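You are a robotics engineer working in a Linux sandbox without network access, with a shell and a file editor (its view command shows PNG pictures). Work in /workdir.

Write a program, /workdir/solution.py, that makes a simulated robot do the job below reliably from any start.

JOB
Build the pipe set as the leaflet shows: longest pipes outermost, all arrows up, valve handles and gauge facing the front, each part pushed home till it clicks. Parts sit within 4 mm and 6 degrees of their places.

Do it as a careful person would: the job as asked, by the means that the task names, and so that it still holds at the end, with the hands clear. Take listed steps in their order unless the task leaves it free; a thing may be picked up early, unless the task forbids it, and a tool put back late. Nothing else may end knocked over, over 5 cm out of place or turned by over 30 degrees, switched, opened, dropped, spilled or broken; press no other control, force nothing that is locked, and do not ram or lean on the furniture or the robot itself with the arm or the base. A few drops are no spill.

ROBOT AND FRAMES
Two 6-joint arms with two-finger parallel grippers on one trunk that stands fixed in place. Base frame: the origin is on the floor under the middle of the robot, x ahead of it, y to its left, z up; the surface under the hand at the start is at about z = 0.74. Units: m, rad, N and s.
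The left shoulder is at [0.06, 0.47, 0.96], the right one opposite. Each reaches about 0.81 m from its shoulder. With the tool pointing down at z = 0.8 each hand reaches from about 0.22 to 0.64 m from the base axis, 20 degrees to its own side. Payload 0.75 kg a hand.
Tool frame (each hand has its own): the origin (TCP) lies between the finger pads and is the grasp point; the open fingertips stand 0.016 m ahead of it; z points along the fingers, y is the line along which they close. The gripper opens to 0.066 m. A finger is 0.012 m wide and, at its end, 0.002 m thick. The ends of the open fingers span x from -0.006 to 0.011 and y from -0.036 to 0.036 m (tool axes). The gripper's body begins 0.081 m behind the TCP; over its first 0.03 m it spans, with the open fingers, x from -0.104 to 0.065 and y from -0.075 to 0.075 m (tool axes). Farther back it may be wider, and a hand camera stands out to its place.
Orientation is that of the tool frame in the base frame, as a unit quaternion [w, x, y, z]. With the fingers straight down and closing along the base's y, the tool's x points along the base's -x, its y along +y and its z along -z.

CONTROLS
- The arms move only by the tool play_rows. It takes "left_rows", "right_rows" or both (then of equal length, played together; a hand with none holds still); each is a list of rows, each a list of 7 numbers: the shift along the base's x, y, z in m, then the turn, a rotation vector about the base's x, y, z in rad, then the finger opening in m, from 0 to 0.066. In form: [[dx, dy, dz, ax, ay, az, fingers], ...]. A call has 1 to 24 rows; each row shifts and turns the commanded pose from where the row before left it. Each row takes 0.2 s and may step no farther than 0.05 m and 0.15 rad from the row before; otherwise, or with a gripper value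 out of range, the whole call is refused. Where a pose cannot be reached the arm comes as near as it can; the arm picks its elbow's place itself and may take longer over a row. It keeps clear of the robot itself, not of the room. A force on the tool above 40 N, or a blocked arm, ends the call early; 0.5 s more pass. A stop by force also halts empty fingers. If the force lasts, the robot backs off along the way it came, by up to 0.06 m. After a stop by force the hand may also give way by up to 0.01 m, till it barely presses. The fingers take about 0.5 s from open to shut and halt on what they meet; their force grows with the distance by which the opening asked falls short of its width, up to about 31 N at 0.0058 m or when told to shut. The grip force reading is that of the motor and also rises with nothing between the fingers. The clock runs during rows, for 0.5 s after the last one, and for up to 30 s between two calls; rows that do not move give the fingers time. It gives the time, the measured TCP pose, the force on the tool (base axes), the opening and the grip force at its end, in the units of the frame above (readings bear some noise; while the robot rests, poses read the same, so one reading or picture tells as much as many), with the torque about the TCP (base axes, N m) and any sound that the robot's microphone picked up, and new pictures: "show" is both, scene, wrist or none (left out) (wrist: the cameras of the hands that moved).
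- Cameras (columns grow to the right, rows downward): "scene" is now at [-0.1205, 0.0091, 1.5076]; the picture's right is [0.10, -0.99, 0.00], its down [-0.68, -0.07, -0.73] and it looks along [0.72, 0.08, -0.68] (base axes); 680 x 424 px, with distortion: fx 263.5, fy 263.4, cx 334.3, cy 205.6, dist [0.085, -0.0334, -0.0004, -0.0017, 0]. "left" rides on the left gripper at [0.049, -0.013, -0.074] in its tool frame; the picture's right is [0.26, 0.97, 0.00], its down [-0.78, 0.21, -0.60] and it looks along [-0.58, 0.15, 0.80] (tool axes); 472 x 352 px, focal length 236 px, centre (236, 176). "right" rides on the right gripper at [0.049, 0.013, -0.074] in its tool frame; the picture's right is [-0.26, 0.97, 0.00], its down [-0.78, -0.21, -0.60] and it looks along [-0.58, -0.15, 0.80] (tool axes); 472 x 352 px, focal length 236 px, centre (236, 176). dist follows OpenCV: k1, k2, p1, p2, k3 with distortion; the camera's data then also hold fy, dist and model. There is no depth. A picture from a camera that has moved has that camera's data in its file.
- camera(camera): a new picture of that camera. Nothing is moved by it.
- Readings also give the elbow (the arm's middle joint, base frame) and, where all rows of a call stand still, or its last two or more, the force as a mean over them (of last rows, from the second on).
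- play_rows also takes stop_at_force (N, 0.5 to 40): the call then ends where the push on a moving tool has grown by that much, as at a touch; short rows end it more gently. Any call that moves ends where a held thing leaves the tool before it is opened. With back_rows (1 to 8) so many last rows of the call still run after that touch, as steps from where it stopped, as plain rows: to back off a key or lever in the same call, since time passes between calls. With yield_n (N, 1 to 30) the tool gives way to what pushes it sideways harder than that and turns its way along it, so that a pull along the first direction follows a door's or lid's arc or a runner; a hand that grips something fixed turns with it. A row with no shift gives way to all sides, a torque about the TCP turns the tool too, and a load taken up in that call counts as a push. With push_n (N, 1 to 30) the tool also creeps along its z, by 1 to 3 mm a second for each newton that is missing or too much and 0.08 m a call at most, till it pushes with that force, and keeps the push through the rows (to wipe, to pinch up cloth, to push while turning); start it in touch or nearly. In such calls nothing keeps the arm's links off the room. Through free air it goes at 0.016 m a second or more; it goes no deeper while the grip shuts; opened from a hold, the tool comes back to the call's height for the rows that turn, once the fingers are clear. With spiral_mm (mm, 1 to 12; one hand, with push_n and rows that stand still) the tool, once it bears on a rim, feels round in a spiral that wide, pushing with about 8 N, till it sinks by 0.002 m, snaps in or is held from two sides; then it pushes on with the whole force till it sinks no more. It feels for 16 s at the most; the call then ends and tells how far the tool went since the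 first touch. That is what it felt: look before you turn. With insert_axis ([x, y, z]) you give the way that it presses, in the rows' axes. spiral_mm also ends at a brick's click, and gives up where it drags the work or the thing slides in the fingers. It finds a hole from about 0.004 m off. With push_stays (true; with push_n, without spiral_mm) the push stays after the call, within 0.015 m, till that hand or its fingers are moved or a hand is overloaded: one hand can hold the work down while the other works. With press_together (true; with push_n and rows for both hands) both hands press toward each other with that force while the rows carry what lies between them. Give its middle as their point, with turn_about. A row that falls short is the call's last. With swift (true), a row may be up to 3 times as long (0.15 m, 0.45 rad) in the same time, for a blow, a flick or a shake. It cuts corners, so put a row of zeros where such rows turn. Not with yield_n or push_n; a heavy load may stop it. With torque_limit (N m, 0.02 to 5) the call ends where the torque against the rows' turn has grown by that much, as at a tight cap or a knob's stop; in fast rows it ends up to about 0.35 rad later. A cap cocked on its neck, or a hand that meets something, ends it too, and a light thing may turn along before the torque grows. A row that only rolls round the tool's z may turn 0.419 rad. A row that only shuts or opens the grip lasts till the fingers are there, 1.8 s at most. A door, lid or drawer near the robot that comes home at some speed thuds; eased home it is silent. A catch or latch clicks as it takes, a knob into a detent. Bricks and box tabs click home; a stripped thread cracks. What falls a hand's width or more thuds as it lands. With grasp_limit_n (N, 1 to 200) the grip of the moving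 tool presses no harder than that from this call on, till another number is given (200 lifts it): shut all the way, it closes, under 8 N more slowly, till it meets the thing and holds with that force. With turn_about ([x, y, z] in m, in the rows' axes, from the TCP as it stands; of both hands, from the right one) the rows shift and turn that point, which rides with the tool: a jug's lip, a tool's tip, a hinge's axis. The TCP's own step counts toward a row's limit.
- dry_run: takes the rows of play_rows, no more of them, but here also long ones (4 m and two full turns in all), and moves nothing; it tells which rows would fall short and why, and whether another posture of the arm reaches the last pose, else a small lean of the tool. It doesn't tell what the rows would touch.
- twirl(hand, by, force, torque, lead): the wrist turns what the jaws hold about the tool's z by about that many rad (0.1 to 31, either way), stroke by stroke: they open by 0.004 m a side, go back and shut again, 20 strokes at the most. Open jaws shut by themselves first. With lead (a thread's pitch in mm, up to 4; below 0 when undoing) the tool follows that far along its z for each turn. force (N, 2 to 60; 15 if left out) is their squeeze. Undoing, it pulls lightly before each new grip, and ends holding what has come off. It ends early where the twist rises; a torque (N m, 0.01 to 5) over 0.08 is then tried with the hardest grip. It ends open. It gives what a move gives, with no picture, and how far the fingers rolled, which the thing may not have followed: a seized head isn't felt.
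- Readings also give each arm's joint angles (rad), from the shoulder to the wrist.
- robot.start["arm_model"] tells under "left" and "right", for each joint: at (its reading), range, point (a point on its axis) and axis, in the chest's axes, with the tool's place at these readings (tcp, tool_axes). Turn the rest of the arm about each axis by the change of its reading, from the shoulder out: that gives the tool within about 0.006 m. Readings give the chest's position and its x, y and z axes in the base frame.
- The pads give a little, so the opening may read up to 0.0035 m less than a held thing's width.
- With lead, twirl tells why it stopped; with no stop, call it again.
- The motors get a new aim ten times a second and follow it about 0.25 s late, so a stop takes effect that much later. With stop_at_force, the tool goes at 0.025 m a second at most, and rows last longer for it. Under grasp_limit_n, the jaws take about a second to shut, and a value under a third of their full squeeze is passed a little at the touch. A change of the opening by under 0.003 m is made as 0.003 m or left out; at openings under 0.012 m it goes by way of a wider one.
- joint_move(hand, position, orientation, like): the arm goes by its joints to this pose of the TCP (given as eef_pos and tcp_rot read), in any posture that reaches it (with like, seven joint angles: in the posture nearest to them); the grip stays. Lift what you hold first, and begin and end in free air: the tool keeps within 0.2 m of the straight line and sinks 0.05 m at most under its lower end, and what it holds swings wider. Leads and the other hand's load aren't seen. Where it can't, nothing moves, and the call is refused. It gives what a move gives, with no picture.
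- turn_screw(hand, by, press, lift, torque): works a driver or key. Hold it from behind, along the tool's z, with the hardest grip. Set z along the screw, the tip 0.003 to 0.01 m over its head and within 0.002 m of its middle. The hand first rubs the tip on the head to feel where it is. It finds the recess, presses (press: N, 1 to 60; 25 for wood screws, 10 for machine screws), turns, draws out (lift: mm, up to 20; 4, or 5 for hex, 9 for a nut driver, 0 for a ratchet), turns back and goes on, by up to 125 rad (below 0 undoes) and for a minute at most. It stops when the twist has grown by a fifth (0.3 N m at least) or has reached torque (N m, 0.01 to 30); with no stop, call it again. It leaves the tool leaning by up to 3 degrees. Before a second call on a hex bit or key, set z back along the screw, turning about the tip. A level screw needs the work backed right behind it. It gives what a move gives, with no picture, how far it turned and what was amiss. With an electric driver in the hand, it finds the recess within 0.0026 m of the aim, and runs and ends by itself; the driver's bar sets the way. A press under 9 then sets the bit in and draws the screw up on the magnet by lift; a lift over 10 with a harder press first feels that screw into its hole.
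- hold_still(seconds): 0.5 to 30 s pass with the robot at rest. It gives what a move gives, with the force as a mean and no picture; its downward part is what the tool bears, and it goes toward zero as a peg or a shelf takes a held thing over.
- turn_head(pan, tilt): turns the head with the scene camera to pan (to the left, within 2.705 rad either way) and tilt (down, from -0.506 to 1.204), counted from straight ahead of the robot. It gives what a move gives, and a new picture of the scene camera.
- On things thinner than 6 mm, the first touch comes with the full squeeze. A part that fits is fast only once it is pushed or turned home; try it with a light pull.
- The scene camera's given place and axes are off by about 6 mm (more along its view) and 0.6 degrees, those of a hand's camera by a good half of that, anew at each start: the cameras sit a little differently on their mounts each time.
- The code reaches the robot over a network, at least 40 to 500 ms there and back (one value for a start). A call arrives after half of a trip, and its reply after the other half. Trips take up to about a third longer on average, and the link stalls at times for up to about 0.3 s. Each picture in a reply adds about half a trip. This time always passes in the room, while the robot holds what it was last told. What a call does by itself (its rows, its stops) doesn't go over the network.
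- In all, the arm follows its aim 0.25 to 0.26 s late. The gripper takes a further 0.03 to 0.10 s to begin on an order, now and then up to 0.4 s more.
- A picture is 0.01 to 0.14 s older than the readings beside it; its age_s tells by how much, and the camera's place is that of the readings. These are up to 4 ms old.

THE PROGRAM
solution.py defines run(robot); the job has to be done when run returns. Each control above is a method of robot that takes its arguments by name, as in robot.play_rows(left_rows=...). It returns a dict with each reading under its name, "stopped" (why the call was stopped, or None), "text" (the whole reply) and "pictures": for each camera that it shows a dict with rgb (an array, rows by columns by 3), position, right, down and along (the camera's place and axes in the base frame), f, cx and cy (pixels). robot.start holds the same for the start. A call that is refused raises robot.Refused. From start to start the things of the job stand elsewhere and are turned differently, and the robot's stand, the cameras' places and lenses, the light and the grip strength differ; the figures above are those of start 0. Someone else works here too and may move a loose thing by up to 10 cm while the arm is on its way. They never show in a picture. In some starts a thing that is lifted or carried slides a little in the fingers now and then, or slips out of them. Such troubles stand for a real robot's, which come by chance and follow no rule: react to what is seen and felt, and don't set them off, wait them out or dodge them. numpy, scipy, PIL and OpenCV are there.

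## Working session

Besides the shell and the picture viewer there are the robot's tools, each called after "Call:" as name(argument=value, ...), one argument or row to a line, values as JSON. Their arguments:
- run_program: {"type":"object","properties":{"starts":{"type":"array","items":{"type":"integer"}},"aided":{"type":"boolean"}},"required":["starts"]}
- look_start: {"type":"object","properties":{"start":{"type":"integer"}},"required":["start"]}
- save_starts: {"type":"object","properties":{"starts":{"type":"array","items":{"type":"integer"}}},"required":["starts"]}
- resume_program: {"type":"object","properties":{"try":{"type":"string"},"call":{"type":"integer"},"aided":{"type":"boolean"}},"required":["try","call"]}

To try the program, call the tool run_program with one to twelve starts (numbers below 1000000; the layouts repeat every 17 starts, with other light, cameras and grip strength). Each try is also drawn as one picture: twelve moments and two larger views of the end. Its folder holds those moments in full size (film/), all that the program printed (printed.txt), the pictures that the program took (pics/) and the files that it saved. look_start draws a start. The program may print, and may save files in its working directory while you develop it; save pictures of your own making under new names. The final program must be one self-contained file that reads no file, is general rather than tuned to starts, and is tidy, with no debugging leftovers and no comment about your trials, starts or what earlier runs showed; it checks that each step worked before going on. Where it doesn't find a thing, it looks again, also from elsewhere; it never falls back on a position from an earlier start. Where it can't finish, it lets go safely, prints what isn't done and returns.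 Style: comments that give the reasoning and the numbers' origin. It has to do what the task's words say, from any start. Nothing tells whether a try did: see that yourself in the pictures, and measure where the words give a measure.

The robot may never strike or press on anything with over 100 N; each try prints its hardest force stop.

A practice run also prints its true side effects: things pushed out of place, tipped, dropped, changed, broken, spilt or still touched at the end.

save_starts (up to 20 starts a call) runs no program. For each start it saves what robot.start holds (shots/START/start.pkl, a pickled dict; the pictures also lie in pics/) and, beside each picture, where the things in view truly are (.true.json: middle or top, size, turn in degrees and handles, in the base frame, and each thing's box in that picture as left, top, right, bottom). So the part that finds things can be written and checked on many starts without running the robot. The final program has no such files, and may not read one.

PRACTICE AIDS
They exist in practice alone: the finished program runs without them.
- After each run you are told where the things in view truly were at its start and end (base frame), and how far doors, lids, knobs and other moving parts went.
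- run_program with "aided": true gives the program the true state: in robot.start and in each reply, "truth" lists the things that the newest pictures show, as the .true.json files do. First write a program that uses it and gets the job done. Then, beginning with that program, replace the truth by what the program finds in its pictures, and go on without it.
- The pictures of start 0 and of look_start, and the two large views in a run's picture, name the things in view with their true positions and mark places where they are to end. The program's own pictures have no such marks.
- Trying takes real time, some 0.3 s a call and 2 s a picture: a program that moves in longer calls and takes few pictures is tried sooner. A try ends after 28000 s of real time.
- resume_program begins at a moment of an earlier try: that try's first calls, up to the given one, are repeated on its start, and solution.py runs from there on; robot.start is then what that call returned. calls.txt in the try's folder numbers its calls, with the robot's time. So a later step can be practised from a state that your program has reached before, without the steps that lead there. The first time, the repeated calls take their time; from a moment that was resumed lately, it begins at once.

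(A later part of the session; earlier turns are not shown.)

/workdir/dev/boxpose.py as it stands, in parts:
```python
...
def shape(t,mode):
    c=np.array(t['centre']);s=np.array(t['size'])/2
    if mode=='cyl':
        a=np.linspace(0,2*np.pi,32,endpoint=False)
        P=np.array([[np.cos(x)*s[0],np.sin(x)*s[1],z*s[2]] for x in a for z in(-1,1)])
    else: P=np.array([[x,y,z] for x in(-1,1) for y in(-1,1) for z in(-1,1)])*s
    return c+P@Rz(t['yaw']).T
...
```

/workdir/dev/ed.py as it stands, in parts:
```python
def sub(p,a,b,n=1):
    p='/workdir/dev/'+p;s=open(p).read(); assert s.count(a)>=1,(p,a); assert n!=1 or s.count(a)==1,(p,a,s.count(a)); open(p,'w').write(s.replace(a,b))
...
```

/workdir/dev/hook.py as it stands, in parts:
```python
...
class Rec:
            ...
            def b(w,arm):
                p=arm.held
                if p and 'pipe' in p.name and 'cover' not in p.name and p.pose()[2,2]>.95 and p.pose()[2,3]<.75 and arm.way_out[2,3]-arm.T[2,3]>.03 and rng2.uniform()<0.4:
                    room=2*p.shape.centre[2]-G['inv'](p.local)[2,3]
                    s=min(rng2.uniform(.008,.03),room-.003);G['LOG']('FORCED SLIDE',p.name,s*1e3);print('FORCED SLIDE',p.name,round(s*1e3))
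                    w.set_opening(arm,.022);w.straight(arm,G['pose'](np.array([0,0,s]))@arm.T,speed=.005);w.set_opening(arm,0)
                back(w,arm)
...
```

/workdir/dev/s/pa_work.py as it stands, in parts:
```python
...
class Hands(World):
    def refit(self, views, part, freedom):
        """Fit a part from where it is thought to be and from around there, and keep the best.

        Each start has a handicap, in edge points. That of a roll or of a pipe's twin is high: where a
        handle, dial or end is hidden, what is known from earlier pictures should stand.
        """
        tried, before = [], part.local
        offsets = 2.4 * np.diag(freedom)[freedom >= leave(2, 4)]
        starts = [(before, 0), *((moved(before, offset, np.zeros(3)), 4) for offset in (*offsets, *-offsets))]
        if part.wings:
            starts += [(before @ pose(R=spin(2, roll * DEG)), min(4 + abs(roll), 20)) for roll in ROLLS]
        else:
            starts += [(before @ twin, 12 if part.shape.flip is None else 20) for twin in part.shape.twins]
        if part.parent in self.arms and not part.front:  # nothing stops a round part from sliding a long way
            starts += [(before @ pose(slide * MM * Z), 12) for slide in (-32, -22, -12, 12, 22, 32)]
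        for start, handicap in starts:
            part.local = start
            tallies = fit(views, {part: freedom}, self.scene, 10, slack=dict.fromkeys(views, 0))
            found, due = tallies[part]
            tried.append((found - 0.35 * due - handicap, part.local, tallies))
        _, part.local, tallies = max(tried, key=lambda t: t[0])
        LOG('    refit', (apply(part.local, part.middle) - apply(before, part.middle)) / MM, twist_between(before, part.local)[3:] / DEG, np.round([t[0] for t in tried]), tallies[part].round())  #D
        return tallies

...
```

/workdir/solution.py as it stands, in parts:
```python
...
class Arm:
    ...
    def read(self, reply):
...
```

```bash
cd /workdir/dev; cat s/p2_shapes.py; sed -n 100,174p s/p5_fit.py
```

```text
# ----------------------------------------------------------------------------------------------
# Shapes. Everything is made of turned and of convex solids, given in mm as measured in close-up
# pictures. They serve to recognise things, to fit their edges and to keep clear of them.
# ----------------------------------------------------------------------------------------------

TABLE, WOOD, WHITE, COPPER, RED, BLUE, YELLOW, GREY, BORE, ROBOT, OTHER = range(11)


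class Lathe:
    """A turned solid. Rows: from z, to z, radius there, radius here, material."""

    def __init__(self, rows, at=(0, 0, 0), axis=Z):
        self.T = pose(np.array(at) * MM, along(axis))
        rows = np.array(rows, float)
        self.z0, self.z1, self.r0, self.r1 = rows[:, :4].T * MM
        self.material = rows[:, 4].astype(int)
        self.slope = (self.r1 - self.r0) / (self.z1 - self.z0)
        low, high = self.z0.min(), self.z1.max()
        self.centre = apply(self.T, Z * (low + high) / 2)
        self.radius = np.hypot((high - low) / 2, max(self.r0.max(), self.r1.max()))
        self.circles = sorted(set(zip(np.r_[self.z0, self.z1], np.r_[self.r0, self.r1])))

    def cast(self, eye, rays):
        """Distance and material of the first hit of each ray."""
        o, d = (eye - self.T[:3, 3]) @ self.T[:3, :3], rays @ self.T[:3, :3]
        dz, r = d[:, 2:] + 1e-12, self.r0 + self.slope * (o[2] - self.z0)
        dd, od, oo = (d[:, :2] ** 2).sum(1)[:, None], (d[:, :2] @ o[:2])[:, None], o[:2] @ o[:2]
        a, b = dd - (self.slope * dz) ** 2, od - r * self.slope * dz
        disc = b * b - a * (oo - r * r)
        t = (-b - np.sqrt(np.maximum(disc, 0))) / (a + 1e-15)
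        z = o[2] + t * dz
        t = np.where((disc > 0) & (z >= self.z0) & (z <= self.z1) & (t > 0), t, np.inf)
        cap = (np.where(dz > 0, self.z0, self.z1) - o[2]) / dz
        on_cap = (oo + 2 * cap * od + cap * cap * dd < np.where(dz > 0, self.r0, self.r1) ** 2) & (cap > 0)
        t = np.where(on_cap, cap, t)
        return t.min(1), self.material[t.argmin(1)]

    def edges(self, eye, gap):
        """Points and tangents of all rims, and of the flanks as they are seen from the eye."""
        o, points, tangents = (eye - self.T[:3, 3]) @ self.T[:3, :3], [], []
        for z, r in self.circles:
            out = ring(r, gap)
            points.append(r * out + z * Z)
            tangents.append(out[:, [1, 0, 2]] * [-1, 1, 0])
        for z0, z1, r0, slope in zip(self.z0, self.z1, self.r0, self.slope):
            cosine, h = (r0 + slope * (o[2] - z0)) / (norm(o[:2]) + 1e-9), spread(z1 - z0, gap)
            for sign in (-1, 1) if abs(cosine) < 1 else ():
                out = spin(2, np.arctan2(o[1], o[0]) + sign * np.arccos(cosine))[:, 0]
                points.append(r0 * out + z0 * Z + np.outer(h, slope * out + Z))
                tangents.append(np.outer(np.ones(len(h)), unit(slope * out + Z)))
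        return apply(self.T, np.vstack(points)), np.vstack(tangents) @ self.T[:3, :3].T

    def skin(self, gap):
        """Points and normals all over each row, hidden ones included, and their materials."""
        found = []
        for z0, z1, r0, r1, slope, material in zip(self.z0, self.z1, self.r0, self.r1, self.slope, self.material):
            hoops = [(z0 + h, r0 + slope * h, 1, -slope) for h in spread(z1 - z0, gap, 1)]
            hoops += [(z, r, 0, up) for z, rim, up in ((z0, r0, -1), (z1, r1, 1)) for r in rim - spread(rim, gap)]
            for z, r, outward, up in hoops:
                out = ring(r, gap)
                found.append(np.c_[r * out + z * Z, unit(outward * out + up * Z), np.full(len(out), material)])
        found = np.vstack(found)
        return apply(self.T, found[:, :3]), found[:, 3:6] @ self.T[:3, :3].T, found[:, 6].astype(int)

    def contains(self, points):
        p = apply(inv(self.T), points)
        r, z = norm(p[:, :2])[:, None], p[:, 2:]
        return ((z > self.z0) & (z < self.z1) & (r < self.r0 + self.slope * (z - self.z0))).any(1)


class Hull:
    """The convex solid spanned by its corners."""

    def __init__(self, corners, material):
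        self.corners, self.material = np.array(corners, float) * MM, material
        hull = ConvexHull(self.corners)
        self.planes, face = np.unique(hull.equations.round(7), axis=0, return_inverse=True)
        self.triangles, self.normals = self.corners[hull.simplices], hull.equations[:, :3]
        face = face.ravel()
        self.lines = [np.delete(self.triangles[i], k, 0) for i, beside in enumerate(hull.neighbors)
                      for k, j in enumerate(beside) if face[i] < face[j]]
        self.centre = self.corners.mean(0)
        self.radius = norm(self.corners - self.centre).max()

    def cast(self, eye, rays):
        rate = rays @ self.planes[:, :3].T + 1e-12
        t = -(self.planes[:, :3] @ eye + self.planes[:, 3]) / rate
        enter, leave = np.where(rate < 0, t, -np.inf).max(1), np.where(rate > 0, t, np.inf).min(1)
        return np.where((enter < leave) & (enter > 0), enter, np.inf), np.full(len(rays), self.material)

    def edges(self, eye, gap):
        found = [(a + np.outer(h, unit(b - a)), np.outer(np.ones(len(h)), unit(b - a)))
                 for a, b in self.lines for h in [spread(norm(b - a), gap)]]
        return tuple(np.vstack(x) for x in zip(*found))

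    def skin(self, gap):
        points, normals = [], []
        for (a, b, c), normal in zip(self.triangles, self.normals):
            u, v = np.meshgrid(*(spread(norm(e), gap / 2, 1) / norm(e) for e in (b - a, c - a)))
            p = (a + u[..., None] * (b - a) + v[..., None] * (c - a))[u + v <= 1]
            points.append(p[thinned(p, gap)])
            normals.append(np.tile(normal, (len(points[-1]), 1)))
        return np.vstack(points), np.vstack(normals), np.full(sum(map(len, points)), self.material)

    def contains(self, points):
        return (points @ self.planes[:, :3].T + self.planes[:, 3] < 0).all(1)


def spread(length, gap, at_least=0):
    """Evenly spread places along a length, about a gap apart."""
    n = max(round(length / gap), at_least)
    return (np.arange(n) + 0.5) * length / max(n, 1)


def ring(radius, gap):
    """Outward directions round a circle, about a gap apart."""
    return spin(2, spread(2 * np.pi, gap / radius, 3))[..., 0]


def box(x, y, z, material):
    return Hull(list(itertools.product(x, y, z)), material)


def cast(eye, rays, things):
    """Distance, material and index of the first thing that each ray hits. Things: (solids, pose)."""
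    depth, material, which = np.full(len(rays), 9.0), np.full(len(rays), TABLE), np.full(len(rays), -1)
    for k, (solids, T) in enumerate(things):
        o, d = (eye - T[:3, 3]) @ T[:3, :3], rays @ T[:3, :3]
        centres, radii = np.array([s.centre for s in solids]) - o, np.array([s.radius for s in solids])
        near = (centres @ d.T) ** 2 > ((centres ** 2).sum(1) - radii ** 2)[:, None]
        for solid, i in zip(solids, map(np.flatnonzero, near)):
            if len(i):
                t, m = solid.cast(o, d[i])
                first = t < depth[i]
                depth[i[first]], material[i[first]], which[i[first]] = t[first], m[first], k
    return depth, material, which


SKIN_GAP = 2.5


class Shape:
    """Solids, with points on their common surface.

    Twins are the turns (rotation vectors) after which it looks much the same. A half turn about
    the axis flip changes next to nothing in its outline; signs may name the spot (a box, in mm)
    in which arrow heads or a dial tell those two ways apart.
    """

    def __init__(self, solids, twins=(), flip=None, signs=None):
        self.solids, self.flip, self.signs = solids, None, None
        points, normals, materials = (np.concatenate(x) for x in zip(*(s.skin(SKIN_GAP * MM) for s in solids)))
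        bare = ~np.any([s.contains(points + normals * 0.02 * MM) for s in solids], 0)
        self.points, self.normals, self.materials = points[bare], normals[bare], materials[bare]
        self.centre = (self.points.min(0) + self.points.max(0)) / 2
        self.radius, self.area = norm(self.points - self.centre).max(), bare.sum() * SKIN_GAP ** 2
        self.twins = [self.turned(turn) for turn in twins]
        if flip is not None:
            self.flip = self.turned(np.pi * flip)
        if signs:
            marked = box(*signs, OTHER).contains(self.points)
            self.signs, self.sign_normals = self.points[marked], self.normals[marked]

    def turned(self, turn):
        return moved(np.eye(4), np.r_[0, 0, 0, turn], self.centre * Z)


PIPE_RADIUS = 7.5
TAPE = np.array([51, 29.7])  # how far the tape's edges are below the top of a pipe
DEPTH = 27     # how far a pipe is in a socket when it has clicked
BEND = 38      # from a socket's mouth to the middle of its tee or elbow
PITCH = 90     # from one socket of the board to the next
RUN_Y, RUN_Z = 5, 37  # the axis of the pipe runs on the board
BOARD_HALF = np.array([205, 50]) * MM


def socket(mouth, inward, length, nut=WHITE):
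    """A push-fit end: dark bore, collet, ribbed nut, collar, and the fitting's body as far as length."""
    return Lathe([(-0.05, 0, 7.7, 7.7, BORE), (0, 2, 11, 11, WHITE), (2, 2.8, 9.7, 9.7, WHITE),
                  (2.8, 10.6, 10.4, 14.4, nut), (10.6, 24.5, 14.7, 14.7, nut), (24.5, 27.3, 14.2, 14.2, WHITE),
                  (27.3, length, 11, 11, WHITE)], mouth, inward)


def knee(at):
    """The ball at the corner of an elbow."""
    z = np.array([-10.9, -8, -3, 3, 8, 10.9])
    r = np.sqrt(11 ** 2 - z ** 2)
    return Lathe(np.c_[z[:-1], z[1:], r[:-1], r[1:], np.full(5, WHITE)], at)


def rod(start, end, radius, material):
    axis = np.subtract(end, start)
    return Lathe([(0, norm(axis), radius, radius, material)], start, axis)


def board_solids():
    """x runs from HOT to COLD, and the labels are at the front, which is -y."""
    solids = [box((-205, 205), (-50, 50), (0, 18), WOOD)]
    for side, colour in ((-1, RED), (1, BLUE)):
        def run(x, z=RUN_Z):
            return side * x, RUN_Y, z
        solids += [box((side * 25, side * 155), (-45, -23), (18, 18.2), colour), knee(run(45)),
                   socket(run(45 + BEND), -side * X, BEND), socket(run(135 - BEND), side * X, BEND),
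                   socket(run(135 + BEND), -side * X, BEND), rod(run(83), run(97), PIPE_RADIUS, COPPER),
                   rod(run(173), run(205), PIPE_RADIUS, COPPER)]
        solids += [socket(run(x, RUN_Z + BEND), -Z, BEND) for x in (45, 135)]
        solids += [Hull([(side * x + dx, RUN_Y + s * y, z) for dx in (-5, 5) for s in (-1, 1)
                         for y, z in ((9.5, 18), (9.5, 41), (4, 46.5))], WHITE) for x in (90, 186)]
    return solids


def pipe_solids(length, body, tape):
    r, cuts = PIPE_RADIUS, (0, *(length - TAPE), length)
    bore = 6.8 if body == COPPER else 5.3
    return [Lathe([(a, b, r, r, m) for a, b, m in zip(cuts, cuts[1:], (body, tape, body))]
                  + [(-0.05, length + 0.05, bore, bore, BORE)])]


def cover_solids(colour):
    """A cap with a narrow hole on top and a wide mouth below."""
    return [Lathe([(0, 0.8, 13.6, 14.2, colour), (0.8, 8.7, 14.2, 14.2, colour), (8.7, 12.7, 14.2, 12.3, colour),
                   (-0.05, 0, 11.4, 11.4, BORE), (12.7, 12.75, 7.7, 7.7, BORE)])]


def valve_solids(colour):
    head, shaft = [(-9.7, 42), (9.7, 42), (0, 56.4)], list(itertools.product((-4.3, 4.3), (21, 42)))
    return [socket((0, 0, 0), Z, 38), socket((0, 0, 76), -Z, 38), rod((0, 0, 38), (0, -16.4, 38), 7.6, WHITE),
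            *(Hull([(x, y, z) for x, z in outline for y in (-24, -16.4)], colour) for outline in (head, shaft))]


def check_valve_solids():
    return [socket((0, 0, 0), Z, 31.3), socket((0, 0, 82), -Z, 31.3), rod((0, 0, 31.3), (0, 0, 50.7), 12.6, YELLOW)]


def gauge_solids():
    corners = 12 * spin(2, np.arange(6) * np.pi / 3)[..., 0]
    case = [(-13, -11.5, 23.6, 24.6, WHITE), (-11.5, -4, 24.6, 24.6, WHITE), (-4, 9.7, 23.5, 23.5, WHITE),
            (9.7, 11, 23.5, 22, WHITE)]
    return [socket((0, 0, 0), Z, 34.2), Hull([*(corners + 34.2 * Z), *(corners + 41.2 * Z)], YELLOW),
            box((-6.1, 6.1), (-6.1, 6.1), (41.2, 54), YELLOW), Lathe(case, (0, 0, 77), Y)]


def plug_solids():
    return [Lathe([(0, 30, PIPE_RADIUS, PIPE_RADIUS, GREY), (30, 48, 9.4, 9.4, GREY)])]


def bridge_solids():
    solids = [rod((-7, 0, BEND), (7, 0, BEND), PIPE_RADIUS, COPPER)]
    for side, colour in ((-1, RED), (1, BLUE)):
        solids += [socket((side * 45, 0, 0), Z, BEND, colour), socket((side * 7, 0, BEND), side * X, BEND),
                   knee((side * 45, 0, BEND))]
    return solids


def pipe_stand_solids():
    return [box((-98, 98), (-55.5, 55.5), (0, 26), WOOD)]


def peg_board_solids():
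    pegs = ((-72, -42), (-3.5, -42), (64, -42), (-73, 42), (16, 42), (75, 42))
    return [box((-100, 100), (-67.5, 67.5), (0, 12), WOOD), *(rod((*p, 12), (*p, 32), 6, WOOD) for p in pegs)]


# A finger, by slices along the tool's z: z, x from, x to, and how far its inner and outer faces
# lie beyond half the opening. From the task's figures and the other hand's view of it.
FINGER = np.array([(16, -1, 8, 0, 2), (0, -7, 12, 0.5, 9), (-17.5, -14, 16, 2, 17), (-37.5, -24, 24, 4.5, 25),
                   (-52, -29, 28, 6, 28), (-72, -23, 21, 6, 28)])
# The rest of the hand as boxes: cross bar, motor, the big and the small camera, wrist.
HAND_BOXES = [((-37, 21), (-76, 76), (-96, -72)), ((-42, 14), (-24, 24), (-135, -96)),
              ((-122, -42), (-26, 26), (-138, -96)), ((21, 63), (-25, 25), (-92, -70)),
              ((-26, 26), (-26, 26), (-205, -135))]
FINGERS = [[Hull([(x, side * y, z) for z, *s in FINGER for x in s[:2] for y in s[2:]], ROBOT)] for side in (-1, 1)]
HAND_SOLIDS = [box(*b, ROBOT) for b in HAND_BOXES]


def finger_balls():
    """Balls (centre, radius) that fill the finger on the +y side."""
    balls = []
    for z in (14.5, 11, 7, 2, -4, -11, -19, -29, -41, -54, -66):
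        x0, x1, y0, y1 = (np.interp(-z, -FINGER[:, 0], FINGER[:, k]) for k in range(1, 5))
        r = (y1 - y0) / 2
        balls += [(x, y0 + r, z, r) for x in np.linspace(x0 + 0.8 * r, x1 - 0.8 * r, 3)]
    return np.array(balls) * MM


def box_balls(sides):
    """Balls that fill a box, a little proud of its faces so as to cover most of its corners."""
    r = min(b - a for a, b in sides) / 2
    grid = [np.linspace(a + r, b - r, int(np.ceil((b - a - 2 * r) / (1.5 * r))) + 1) for a, b in sides]
    return np.array([(*c, 1.2 * r) for c in itertools.product(*grid)]) * MM


FINGER_BALLS, BODY_BALLS = finger_balls(), np.vstack([box_balls(b) for b in HAND_BOXES])
    """How far off a pose may be, in mm and degrees: one number for all axes, or one for each."""
    return np.r_[np.ones(3) * shift * MM, np.ones(3) * turn * DEG]


VIEW_SLACK = leave(0.5, 0.1)  # what is left of a camera's error after calibration


def fit(views, free, scene, reach=8, slack=None, known=None):
    """Move the free things ({thing: leave, in the parent's axes}) till their edges match the views.

    Each camera may shift a little; one that is given a slack of its own ({view: leave}) stays
    shifted. Given what is known of the arms' errors, those are corrected as well, and known is
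    updated. Returns for each thing that moves the number of edge points that were found where
    they should be, and the number that should show.
    """
    wanted, arms = [t for t in scene if any(a in free for a in t.lineage())], sorted(views[0].stood, key=lambda a: a.side)
    first = {t: 6 * k for k, t in enumerate(free)}
    own, errors = 6 * len(free), 24 * (known is not None)
    total, tally, slack = np.zeros(own + errors), {}, slack or {}
    for reach in (reach, 4) if reach > 4 else (reach,):
        seen = []
        for view in views:
            points, pixels, normals, inner, outer, owner = outline(view, wanted, scene)
            if not len(points):
                continue
            # How far an edge moves along its normal when its point moves.
            p = (points - view.eye) @ view.T[:3, :3]
            pull = np.c_[normals, -(normals * p[:, :2]).sum(1) / p[:, 2]] * view.f / p[:, 2:] @ view.T[:3, :3].T
            camera = -np.c_[pull, np.cross(points - view.eye, pull)]
            camera[np.array([t.parent is view.arm for t in wanted])[owner]] = 0  # what it holds moves with it
            J = np.zeros((len(points), own + errors))
            for k, thing in enumerate(wanted):
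                for mover in (a for a in thing.lineage() if a in free):
                    i, R = owner == k, mover.frame(view)[:3, :3]
                    J[i, first[mover]:first[mover] + 6] = np.c_[
                        pull[i] @ R, np.cross(points[i] - mover.centre(view), pull[i]) @ R] * free[mover]
            if errors:
                J[:, own:] = camera @ error_response(arms, view)
            seen.append((view, slack.get(view, VIEW_SLACK), J, camera, owner, inner != outer,
                         *edges_near(view, pixels, normals, inner, outer, reach)))
        prior = np.eye(own + errors)
        if errors:
            prior[own:, own:] = known
        step, shifts, tally = np.zeros(own + errors), np.zeros((len(seen), 6)), np.zeros((len(wanted), 2))
        for blur in [*np.geomspace(reach / 1.5, 0.7, 9), 0.7, 0.7]:
            H, g, backs = prior.copy(), -prior @ total, []
            tally[:] = 0
            for (view, scale, J, camera, owner, clear, offset, suits), shift in zip(seen, shifts):
                C = camera * scale
                miss = offset - (J @ step + C @ shift)[:, None]
                share = suits * np.exp(-0.5 * (miss / blur) ** 2)
                share /= share.sum(1, keepdims=True) + 0.06
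                # Neighbouring points err alike, so each counts as if it were good to two blurs only.
                weight, target = share.sum(1) / (2 * blur) ** 2, (share * offset).sum(1) / (2 * blur) ** 2
                # The camera's own shift is eliminated here and worked out again below.
                loose, link = np.linalg.inv((C.T * weight) @ C + np.eye(6)), (C.T * weight) @ J
                drag = C.T @ target - view.shift * scale / (scale ** 2 + 1e-12)
                H += (J.T * weight) @ J - link.T @ loose @ link
                g += J.T @ target - link.T @ loose @ drag
                backs.append((loose, link, drag))
                np.add.at(tally, owner, np.c_[share.sum(1) * clear, clear])
            step = np.linalg.solve(H, g)
            shifts = [loose @ (drag - link @ step) for loose, link, drag in backs]
        total += step
        for (view, scale, *_), shift in zip(seen, shifts):
            if view in slack:
                view.shift = view.shift + shift * scale
                view.place()
        for thing, k in first.items():
            thing.local = moved(thing.local, step[k:k + 6] * free[thing], apply(thing.local, thing.middle))
        if errors:
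            correct(arms, views, step[own:])
    if errors:
        known[:] = np.linalg.inv(np.linalg.inv(H)[own:, own:])
    return dict(zip(wanted, tally))
```

```bash
cd /workdir/dev; cat endchk.py; grep -n "def turn_right_way" -A32 s/p6_find.py; cat s/pb_job.py | sed -n 1,60p; ls /workdir/runs/030_start175/pics | sed -n 1,400p | tr '\n' ' ' | cut -c1-1500
```

```text
"""last truth of every thing in aided runs: tilt, and the largest tilt ever seen"""
import hook,glob,sys
for d in sorted(sum((glob.glob('/workdir/runs/'+g) for g in sys.argv[1].split(',')),[])):
    last={};mx=0;keys=set()
    for x in hook.readlog(d):
        ts=x[3].get('truth') or []
        for t in ts:
            k=t['name']+(('%d'%(t['centre'][1]*25)) if 'cover' in t['name'] else '')
            if 'cover' not in t['name'] or abs(t['centre'][2]-.817)<.002: last[k]=t
            mx=max(mx,t.get('tilt',0));keys|=set(t)
    print(d[-2:],'max tilt',mx,[(k,t['tilt']) for k,t in last.items() if t.get('tilt',0)>3], 'link' , [ (t['centre'][2],t['yaw']-last['riser board']['yaw']) for k,t in last.items() if 'link' in k])
print(keys)
178:def turn_right_way(views, thing, scene):
179-    """Some things have much the same outline both ways round; their pegs, tape, arrows, dial or handle tell which it is."""
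180-    if thing.shape.flip is None:
181-        return
182-    poses = [thing.local, thing.local @ thing.shape.flip]
183-    if thing.clues is None:
184-        # A dial that lies face down is not seen at all, and then the plain back has to tell.
185-        thing.clues = np.array([(0.5 * PLAIN, 0.5)] * 2)
186-    for view in views:
187-        if thing.flat:
188-            thing.clues += [faint_edges(view, thing, local, scene) for local in poses]
189-        elif thing.shape.signs is None:
190-            thing.clues[:, 0] += agreement(view, thing, poses, scene)
191-        else:
192-            thing.clues += [busyness(view, thing, local, scene) for local in poses]
193-    worth = thing.clues[:, 0] / thing.clues[:, 1]
194-    if thing.shape.signs is not None:
195-        worth *= [1 + (T[2, 2] > 0.9) for T in thing.frame() @ poses]  # things seldom stand on their heads
196-    LOG('      way round', thing.name, (worth * 100 if thing.shape.signs is not None or thing.flat else worth[0] - worth[1]), 'FLIPPED' * int(worth[1] > worth[0]))  #D
197-    if worth[1] > worth[0]:
198-        thing.local, thing.clues = poses[1], thing.clues[::-1]
199-
200-
201-def miscoloured(views, thing, scene):
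202-    """Whether a part is blue where it should be red, or the reverse. Then it is its counterpart that is there."""
203-    if thing.key not in (RED, BLUE):
204-        return False
205-    seen = []
206-    for view in views:
207-        points = apply(thing.pose(view), thing.shape.points[thing.shape.materials == thing.key])
208-        near = cast(view.eye, unit(points - view.eye), [(t.shape.solids, t.pose(view)) for t in scene] + view.robot)[0]
209-        pixels = view.project(points[near > norm(points - view.eye) - MM]).round().astype(int)
210-        column, row = pixels[view.inside(pixels)].T
# ----------------------------------------------------------------------------------------------
# The job.
# ----------------------------------------------------------------------------------------------

NUT, WAIST = 29.4, 22  # across a fitting's ribbed nut, and across its body
COVER_FOOT = 22.5        # where a cover comes to rest, counted from the foot of its pipe
ROUND_Z, ROUND_X = spin(2, TURNS) @ Y, spin(0, TURNS) @ Y


def on_axis(lines, *rows):
    """Sites to grip on a part's own axis, from rows of height, width and cost."""
    return [((0, 0, height), lines, width, cost) for height, width, cost in rows]


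def pipe(name, length, body, tape, base, seat):
    if length < 90:  # the tape of the shortest pipes is in their middle, so only its arrows tell which end is up
        shape = Shape(pipe_solids(length, body, tape), flip=Y, signs=((-9, 9), (-9, 9), (length - 39.5, length - 33)))
    else:  # the others look much the same when turned over about their tape
        shape = Shape(pipe_solids(length, body, tape), flip=Y)
        shape.twins = [pose((length - TAPE.sum()) * MM * Z) @ shape.flip]
    # Held near its middle, a pipe does not swing in the fingers.
    sites = on_axis([Y], *((h, 2 * PIPE_RADIUS, ((h - 0.6 * length) / 35) ** 2) for h in range(length - 12, 20, -11)))
    return Part(name, shape, tape, sites=sites, base=base, seat=pose(np.array(seat) * MM))


def top_of(thing):
    """Where, on its axis, the next part's foot comes to lie: a socket's depth below its top."""
    return np.array([0, 0, round(2 * thing.shape.centre[2] / MM) - DEPTH])


def pipe_set():
    """The board, the two holders, and the parts in the leaflet's order."""
    board = Part("board", Shape(board_solids(), [np.pi * Z]), front=True, flat=True,
                 sites=[((x, RUN_Y, RUN_Z + BEND - 18), ROUND_Z, NUT, 0) for x in (-PITCH / 2, PITCH / 2)])
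    holders = [Thing("pipe stand", Shape(pipe_stand_solids()), flat=True),
               Thing("peg board", Shape(peg_board_solids(), flip=Z), flat=True)]

    def fitting(name, shape, key, base, sites, **more):
        return Part(name, shape, key, sites=sites, base=base, seat=pose(top_of(base) * MM), crown=2 * shape.centre * Z, **more)

    risers = [pipe(name, length, body, tape, board, (x * PITCH, RUN_Y, RUN_Z + BEND - DEPTH))
              for name, length, body, tape, x in (
                  ("red taped copper pipe", 94, COPPER, RED, -0.5), ("blue taped copper pipe", 82, COPPER, BLUE, 0.5),
                  ("long copper pipe", 118, COPPER, RED, -1.5), ("long plastic pipe", 118, WHITE, BLUE, 1.5))]
    rings = {colour: Shape(cover_solids(colour), [np.pi * Y]) for colour in (RED, BLUE)}
    covers = [Part("collet cover on the " + riser.name, rings[riser.key], riser.key,
                   sites=on_axis([Y], (6, 29, 0), (8, 29, 0.2)), base=riser, seat=pose(COVER_FOOT * MM * Z),
                   travel=(top_of(riser)[2] + DEPTH - COVER_FOOT) * MM) for riser in risers]
    rolls = [a * DEG * Z for a in (-90, -60, -30, 30, 60, 90)]
    # Nuts are best held high, so that pads that slide in a push stay on them.
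    body = on_axis(ROUND_Z, (16, NUT, 1.3), (20, NUT, 0.3), (38, WAIST, 0), (57, NUT, 1), (62, NUT, 0.2))
    body += [((0, -6.3, 38), [Y, -Y], 35.3, 1.5)]
    valves = [fitting(name, Shape(valve_solids(riser.key), rolls, Y), riser.key, riser, body, front=True, wings=[-Y])
              for name, riser in zip(("red service valve", "blue service valve"), risers)]
    check = fitting("check valve", Shape(check_valve_solids(), flip=Y, signs=((-13, 13), (-13, 13), (42, 49))),
                    YELLOW, risers[2], on_axis([Y], (20, NUT, 0.3), (41, 25.2, 0), (68, NUT, 0.3)))
    # Held by its flat faces, the gauge squares up to the fingers.
    dial = Shape(gauge_solids(), rolls[1:], Z, ((-12, 12), (-14, -12), (65, 89)))
    sites = [((0, -1, height), [Y, -Y], 25, 0) for height in (70, 84)] + on_axis(ROUND_Z, (20, NUT, 1.5), (38, 22, 2.5))
    gauge = fitting("gauge", dial, YELLOW, risers[3], sites, front=True, wings=[X, -X])
000_left.json 000_left.png 000_right.json 000_right.png 000_scene.json 000_scene.png 003_left.json 003_left.png 003_right.json 003_right.png 006_left.json 006_left.png 006_right.json 006_right.png 008_left.json 008_left.png 008_right.json 008_right.png 011_left.json 011_left.png 011_right.json 011_right.png 014_left.json 014_left.png 014_right.json 014_right.png 016_left.json 016_left.png 016_right.json 016_right.png 019_left.json 019_left.png 019_right.json 019_right.png 022_left.json 022_left.png 022_right.json 022_right.png 024_left.json 024_left.png 024_right.json 024_right.png 027_left.json 027_left.png 027_right.json 027_right.png 030_left.json 030_left.png 030_right.json 030_right.png 032_left.json 032_left.png 032_right.json 032_right.png 037_left.json 037_left.png 041_left.json 041_left.png 046_left.json 046_left.png 054_left.json 054_left.png 060_left.json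 060_left.png 060_right.json 060_right.png 062_left.json 062_left.png 062_right.json 062_right.png 064_left.json 064_left.png 064_right.json 064_right.png 075_left.json 075_left.png 075_right.json 075_right.png 082_left.json 082_left.png 085_left.json 085_left.png 088_left.json 088_left.png 093_left.json 093_left.png 097_left.json 097_left.png 097_right.json 097_right.png 099_left.json 099_left.png 099_right.json 099_right.png 101_left.json 101_left.png 101_right.json 101_right.png 104_left.json 104_left.png 104_right.json 104_right.png 106_left.json 106_left.png 106_right.json 106_right.png 115_left.json 115_left.
```

```bash
cd /workdir/dev; cat rp.py | head -50
```

```text
"""rp.py run ck calls [cols scale]: replay offline from a checkpoint; overlays of the last fit at those calls."""
from ds import *
import hook,os
class Done(BaseException): pass
class Replay:
    class Refused(Exception): pass
    def __init__(s,L,n,last): s.L={x[0]:x for x in L};s.start=L[0][3];s.n=n;s.last=last
    def __getattr__(s,name):
        def g(**k):
            s.n+=1
            if s.n>s.last or s.n not in s.L: raise Done
            x=s.L[s.n]
            if x[1]!=name or set(x[2])!=set(k): print('DIVERGED at',s.n,name,list(k),x[1],list(x[2]));raise Done
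            return x[3]
        return g
def at(run,ck,last=10**6):
    d='/workdir/runs/'+run;R=Replay(hook.readlog(d),ck,last);w=Fitter(R);hook.restore(w,vars(sol),f'{d}/ck{ck}.pkl')
    return w,R
def views_at(w,R,n):
    r=R.L[n][3];w.note(r);return [View(r['pictures'][a.side],a,w.other(a)) for a in w.arms if a.side in r['pictures']]
def ov(v,scene,wanted,scale=1.4):
    P,u,n,a,b,o=outline(v,wanted,scene,3);im=cv2.resize(v.rgb,None,fx=scale,fy=scale,interpolation=cv2.INTER_CUBIC)
    if len(P):
        off,su=edges_near(v,u,n,a,b,4);sh=su*np.exp(-.5*(off/.7)**2);sh=sh.sum(1)/(sh.sum(1)+.06)
        for x,s,c in zip((u+.5)*scale-.5,sh,a!=b): cv2.circle(im,tuple(np.round(x).astype(int)),1,((0,255,0) if s>.5 else (255,0,255)) if c else (255,255,0),-1)
    return im[::-1,::-1]
if __name__=='__main__':
    calls=[int(x) for x in sys.argv[3].split(',')];w,R=at(sys.argv[1],int(sys.argv[2]),max(calls));ims={}
    np.set_printoptions(precision=1);fit0=sol.fit
    def fit1(views,free,scene,*a,**k):
        r=fit0(views,free,scene,*a,**k)
        if R.n in calls: ims[R.n]=[ov(v,scene,list(r),float(sys.argv[5]) if len(sys.argv)>5 else 1.4) for v in views[-3:]]
        return r
    sol.fit=fit1
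    if os.environ.get('V'): sol.LOG=lambda *a:print(R.n,*[round(x,2) if isinstance(x,float) else x for x in a])
    try: hook.go_on(w)
    except (Done,Trouble): pass
    finally: sheet(sum(ims.values(),[]),'/workdir/v/a.png',int(sys.argv[4]) if len(sys.argv)>4 else 2)
```

```bash
cd /workdir/dev; ls /workdir/runs/030_start175/ck15* ; timeout 300 python3 rp.py 030_start175 151 158 2 1.6 2>&1 | tail -3; python3 -c "
import cv2,numpy as np
d='/workdir/runs/030_start175/pics/'
ims=[cv2.resize(cv2.imread(d+n)[::-1,::-1],None,fx=1.6,fy=1.6,interpolation=cv2.INTER_CUBIC) for n in ('158_right.png','158_left.png')]
a=cv2.imread('/workdir/v/a.png');b=np.hstack(ims)
w=min(a.shape[1],b.shape[1]);cv2.imwrite('/workdir/v/b.png',np.vstack([a[:,:w],b[:,:w]]))"
```

```text
/workdir/runs/030_start175/ck151.pkl
/workdir/runs/030_start175/ck158.pkl
Looking again: the long plastic pipe is held another way than planned.[ WARN:0@0.012] global loadsave.cpp:275 findDecoder imread_('/workdir/runs/030_start175/pics/158_right.png'): can't open/read file: check file path/integrity
Traceback (most recent call last):
  File "<string>", line 4, in <module>
    ims=[cv2.resize(cv2.imread(d+n)[::-1,::-1],None,fx=1.6,fy=1.6,interpolation=cv2.INTER_CUBIC) for n in ('158_right.png','158_left.png')]
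                    ~~~~~~~~~~~~~~~^^^^^^^^^^^
TypeError: 'NoneType' object is not subscriptable
```

View /workdir/v/a.png

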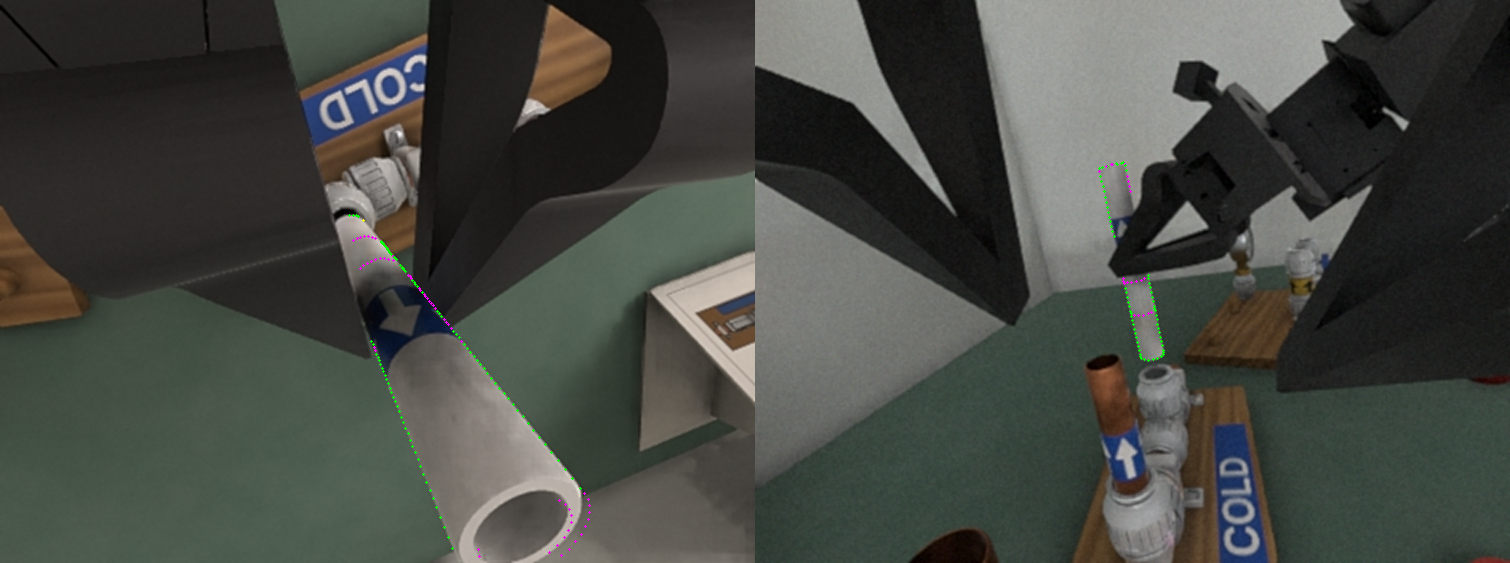

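```bash
cd /workdir/dev; cat > /tmp/e1.py <<'EOF'
from ed import sub
sub('s/pa_work.py','''        else:
            starts += [(before @ twin, 12 if part.shape.flip is None else 20) for twin in part.shape.twins]
''','''        elif part.shape.flip is None:
            starts += [(before @ twin, 12) for twin in part.shape.twins]
        elif len(views) > 1 or part.parent not in self.arms:  # the hand that holds a pipe sees too little of its ends
            starts += [(before @ twin, 20) for twin in part.shape.twins]
''')
EOF
PYTHONPATH=.:$PYTHONPATH python3 /tmp/e1.py; sed -i "s/^MODES=.*/MODES=['']/" hook.py; python3 tr.py 030_start172 "check valve" 425 470 | head -20; grep -n "FORCED" /workdir/runs/030_start172/log.txt | cut -c1-120; cat build.py; python3 build.py final; wc -l /workdir/solution.py; grep -n "#D\|LOG\|CHECK\|squeeze" /workdir/solution.py | head; awk 'length>120' /workdir/solution.py | wc -l;  awk '{print length}' /workdir/solution.py | sort -n | tail -3; sed -n 1,45p /workdir/solution.py
```

```text
425 check valve [0.398, -0.33, 0.793] -92.0 0 
437 check valve [0.398, -0.33, 0.793] -89.0 0 
438 check valve [0.398, -0.331, 0.809] -85.0 0 
440 check valve [0.398, -0.331, 0.793] -86.0 1 
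441 check valve [0.398, -0.331, 0.793] -86.0 0 
464 check valve [0.397, -0.332, 0.827] -86.0 0 
466 check valve [0.356, -0.052, 0.955] -21.0 34 
467 check valve [0.465, 0.167, 0.96] 33.0 4 
468 check valve [0.466, 0.167, 0.961] 33.0 4 
470 check valve [0.469, 0.166, 0.948] 32.0 1 
"""build.py: dev/sol.py (with #D lines). 'try': that as solution.py. 'final': solution.py without #D lines."""
import glob,sys
parts=sorted(glob.glob('/workdir/dev/s/p*.py'))
src='\n\n'.join(open(p).read().rstrip('\n')+'\n' for p in parts)
open('/workdir/dev/sol.py','w').write(src)
if 'final' in sys.argv: open('/workdir/solution.py','w').write('\n'.join(l for l in src.split('\n') if not l.endswith('#D')))
if 'try' in sys.argv:
    resume=[a for a in sys.argv[2:]]
    open('/workdir/solution.py','w').write("import os;os.environ['OMP_NUM_THREADS']=os.environ['OPENBLAS_NUM_THREADS']='1'\n"+src+f"\nimport sys;sys.path.insert(0,'/workdir/dev')\nimport hook\nrun=hook.wrap(globals(),{resume!r})\n")
print(len(src.split('\n')),'lines')
2611 lines
2575 /workdir/solution.py
27
130
132
133
"""Builds the push-fit pipe set of the leaflet with two soft arms and their hand cameras.

1. Both hands look over the table. The pictures calibrate the arms and show where everything is.
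2. If the board bars the way to a part, or its sockets are out of reach, it is drawn aside.
3. Each part, in the leaflet's order, is looked at closely, picked up, passed to the other hand or
   set down where its grip has to change, lined up under both cameras and pushed till it clicks.
4. After any trouble the hands back off, the place is looked at again and the step is planned anew.
"""
import itertools
import re
from contextlib import contextmanager, suppress
from dataclasses import dataclass, replace
from functools import cached_property

import cv2
import numpy as np
from scipy.ndimage import binary_erosion
from scipy.sparse.csgraph import dijkstra
from scipy.spatial import ConvexHull, cKDTree
from scipy.spatial.transform import Rotation

# ----------------------------------------------------------------------------------------------
# Poses. A pose is a 4 x 4 matrix; the helpers also take stacks of them. Units: m, rad, N.
# ----------------------------------------------------------------------------------------------

MM, DEG = 1e-3, np.pi / 180
X, Y, Z = np.eye(3)
RNG = np.random.default_rng(0)


def norm(v):
    return np.linalg.norm(v, axis=-1)


def unit(v):
    return v / (norm(v)[..., None] + 1e-12)


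def rot(v):
    """Rotation vector to matrix."""
    v = np.asarray(v, float)
    return Rotation.from_rotvec(v.reshape(-1, 3)).as_matrix().reshape(v.shape + (3,))


def rotvec(R):
```

```bash
cd /workdir; python3 - <<'EOF'
import ast,re,collections
src=open('solution.py').read();t=ast.parse(src)
names=collections.Counter(re.findall(r'[A-Za-z_]\w*',src))
defs=[]
for n in ast.walk(t):
    if isinstance(n,(ast.FunctionDef,ast.ClassDef)): defs.append(n.name)
    if isinstance(n,(ast.Import,ast.ImportFrom)): defs+= [a.asname or a.name for a in n.names]
    if isinstance(n,ast.Name) and isinstance(n.ctx,ast.Store): defs.append(n.id)
    if isinstance(n,ast.Attribute) and isinstance(n.ctx,ast.Store): defs.append(n.attr)
print('once only:',sorted({d for d in defs if names[d]<2}))
# locals assigned but never read
for f in ast.walk(t):
    if isinstance(f,ast.FunctionDef):
        st={n.id for n in ast.walk(f) if isinstance(n,ast.Name) and isinstance(n.ctx,ast.Store)}|{a.arg for a in f.args.args}
        ld={n.id for n in ast.walk(f) if isinstance(n,ast.Name) and isinstance(n.ctx,ast.Load)}
        u=st-ld-{'_','self'}
        if u: print(f.name,u)
import builtins
allst={n.id for n in ast.walk(t) if isinstance(n,ast.Name) and isinstance(n.ctx,ast.Store)}|set(defs)|{a.arg for n in ast.walk(t) if isinstance(n,ast.arguments) for a in n.args+n.kwonlyargs+[x for x in (n.vararg,n.kwarg) if x]}|{n.name for n in ast.walk(t) if isinstance(n,ast.ExceptHandler)}
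print('undefined:',{n.id for n in ast.walk(t) if isinstance(n,ast.Name) and isinstance(n.ctx,ast.Load)}-allst-set(dir(builtins)))
EOF
grep -n -i "start [0-9]\|trial\|earlier run\|truth\|open(\|pickle\|debug" solution.py; sed -n '/^def run/,$p' solution.py; cp solution.py dev/final_031.py
```

```text
once only: []
edges {'eye'}
begin {'troubles'}
place_board {'troubles'}
undefined: set()
def run(robot):
    fitter = Fitter(robot)
    try:
        fitter.build()
    except Trouble as trouble:
        print("Stopped: %s." % trouble)
    finally:
        fitter.withdraw()
    for part in fitter.parts:
        if part.parent is not part.base:
            print("Not done: the %s is not fitted." % part.name)
        elif part.off is not None and (norm(part.off[:3]) > 4 * MM or norm(part.off[3:]) > 6 * DEG):
            print("In doubt: the %s clicked, but looks %.0f mm and %.0f degrees off."
                  % (part.name, norm(part.off[:3]) / MM, norm(part.off[3:]) / DEG))
    print("%d of %d parts have clicked home." % (sum(p.parent is p.base for p in fitter.parts), len(fitter.parts)))
```

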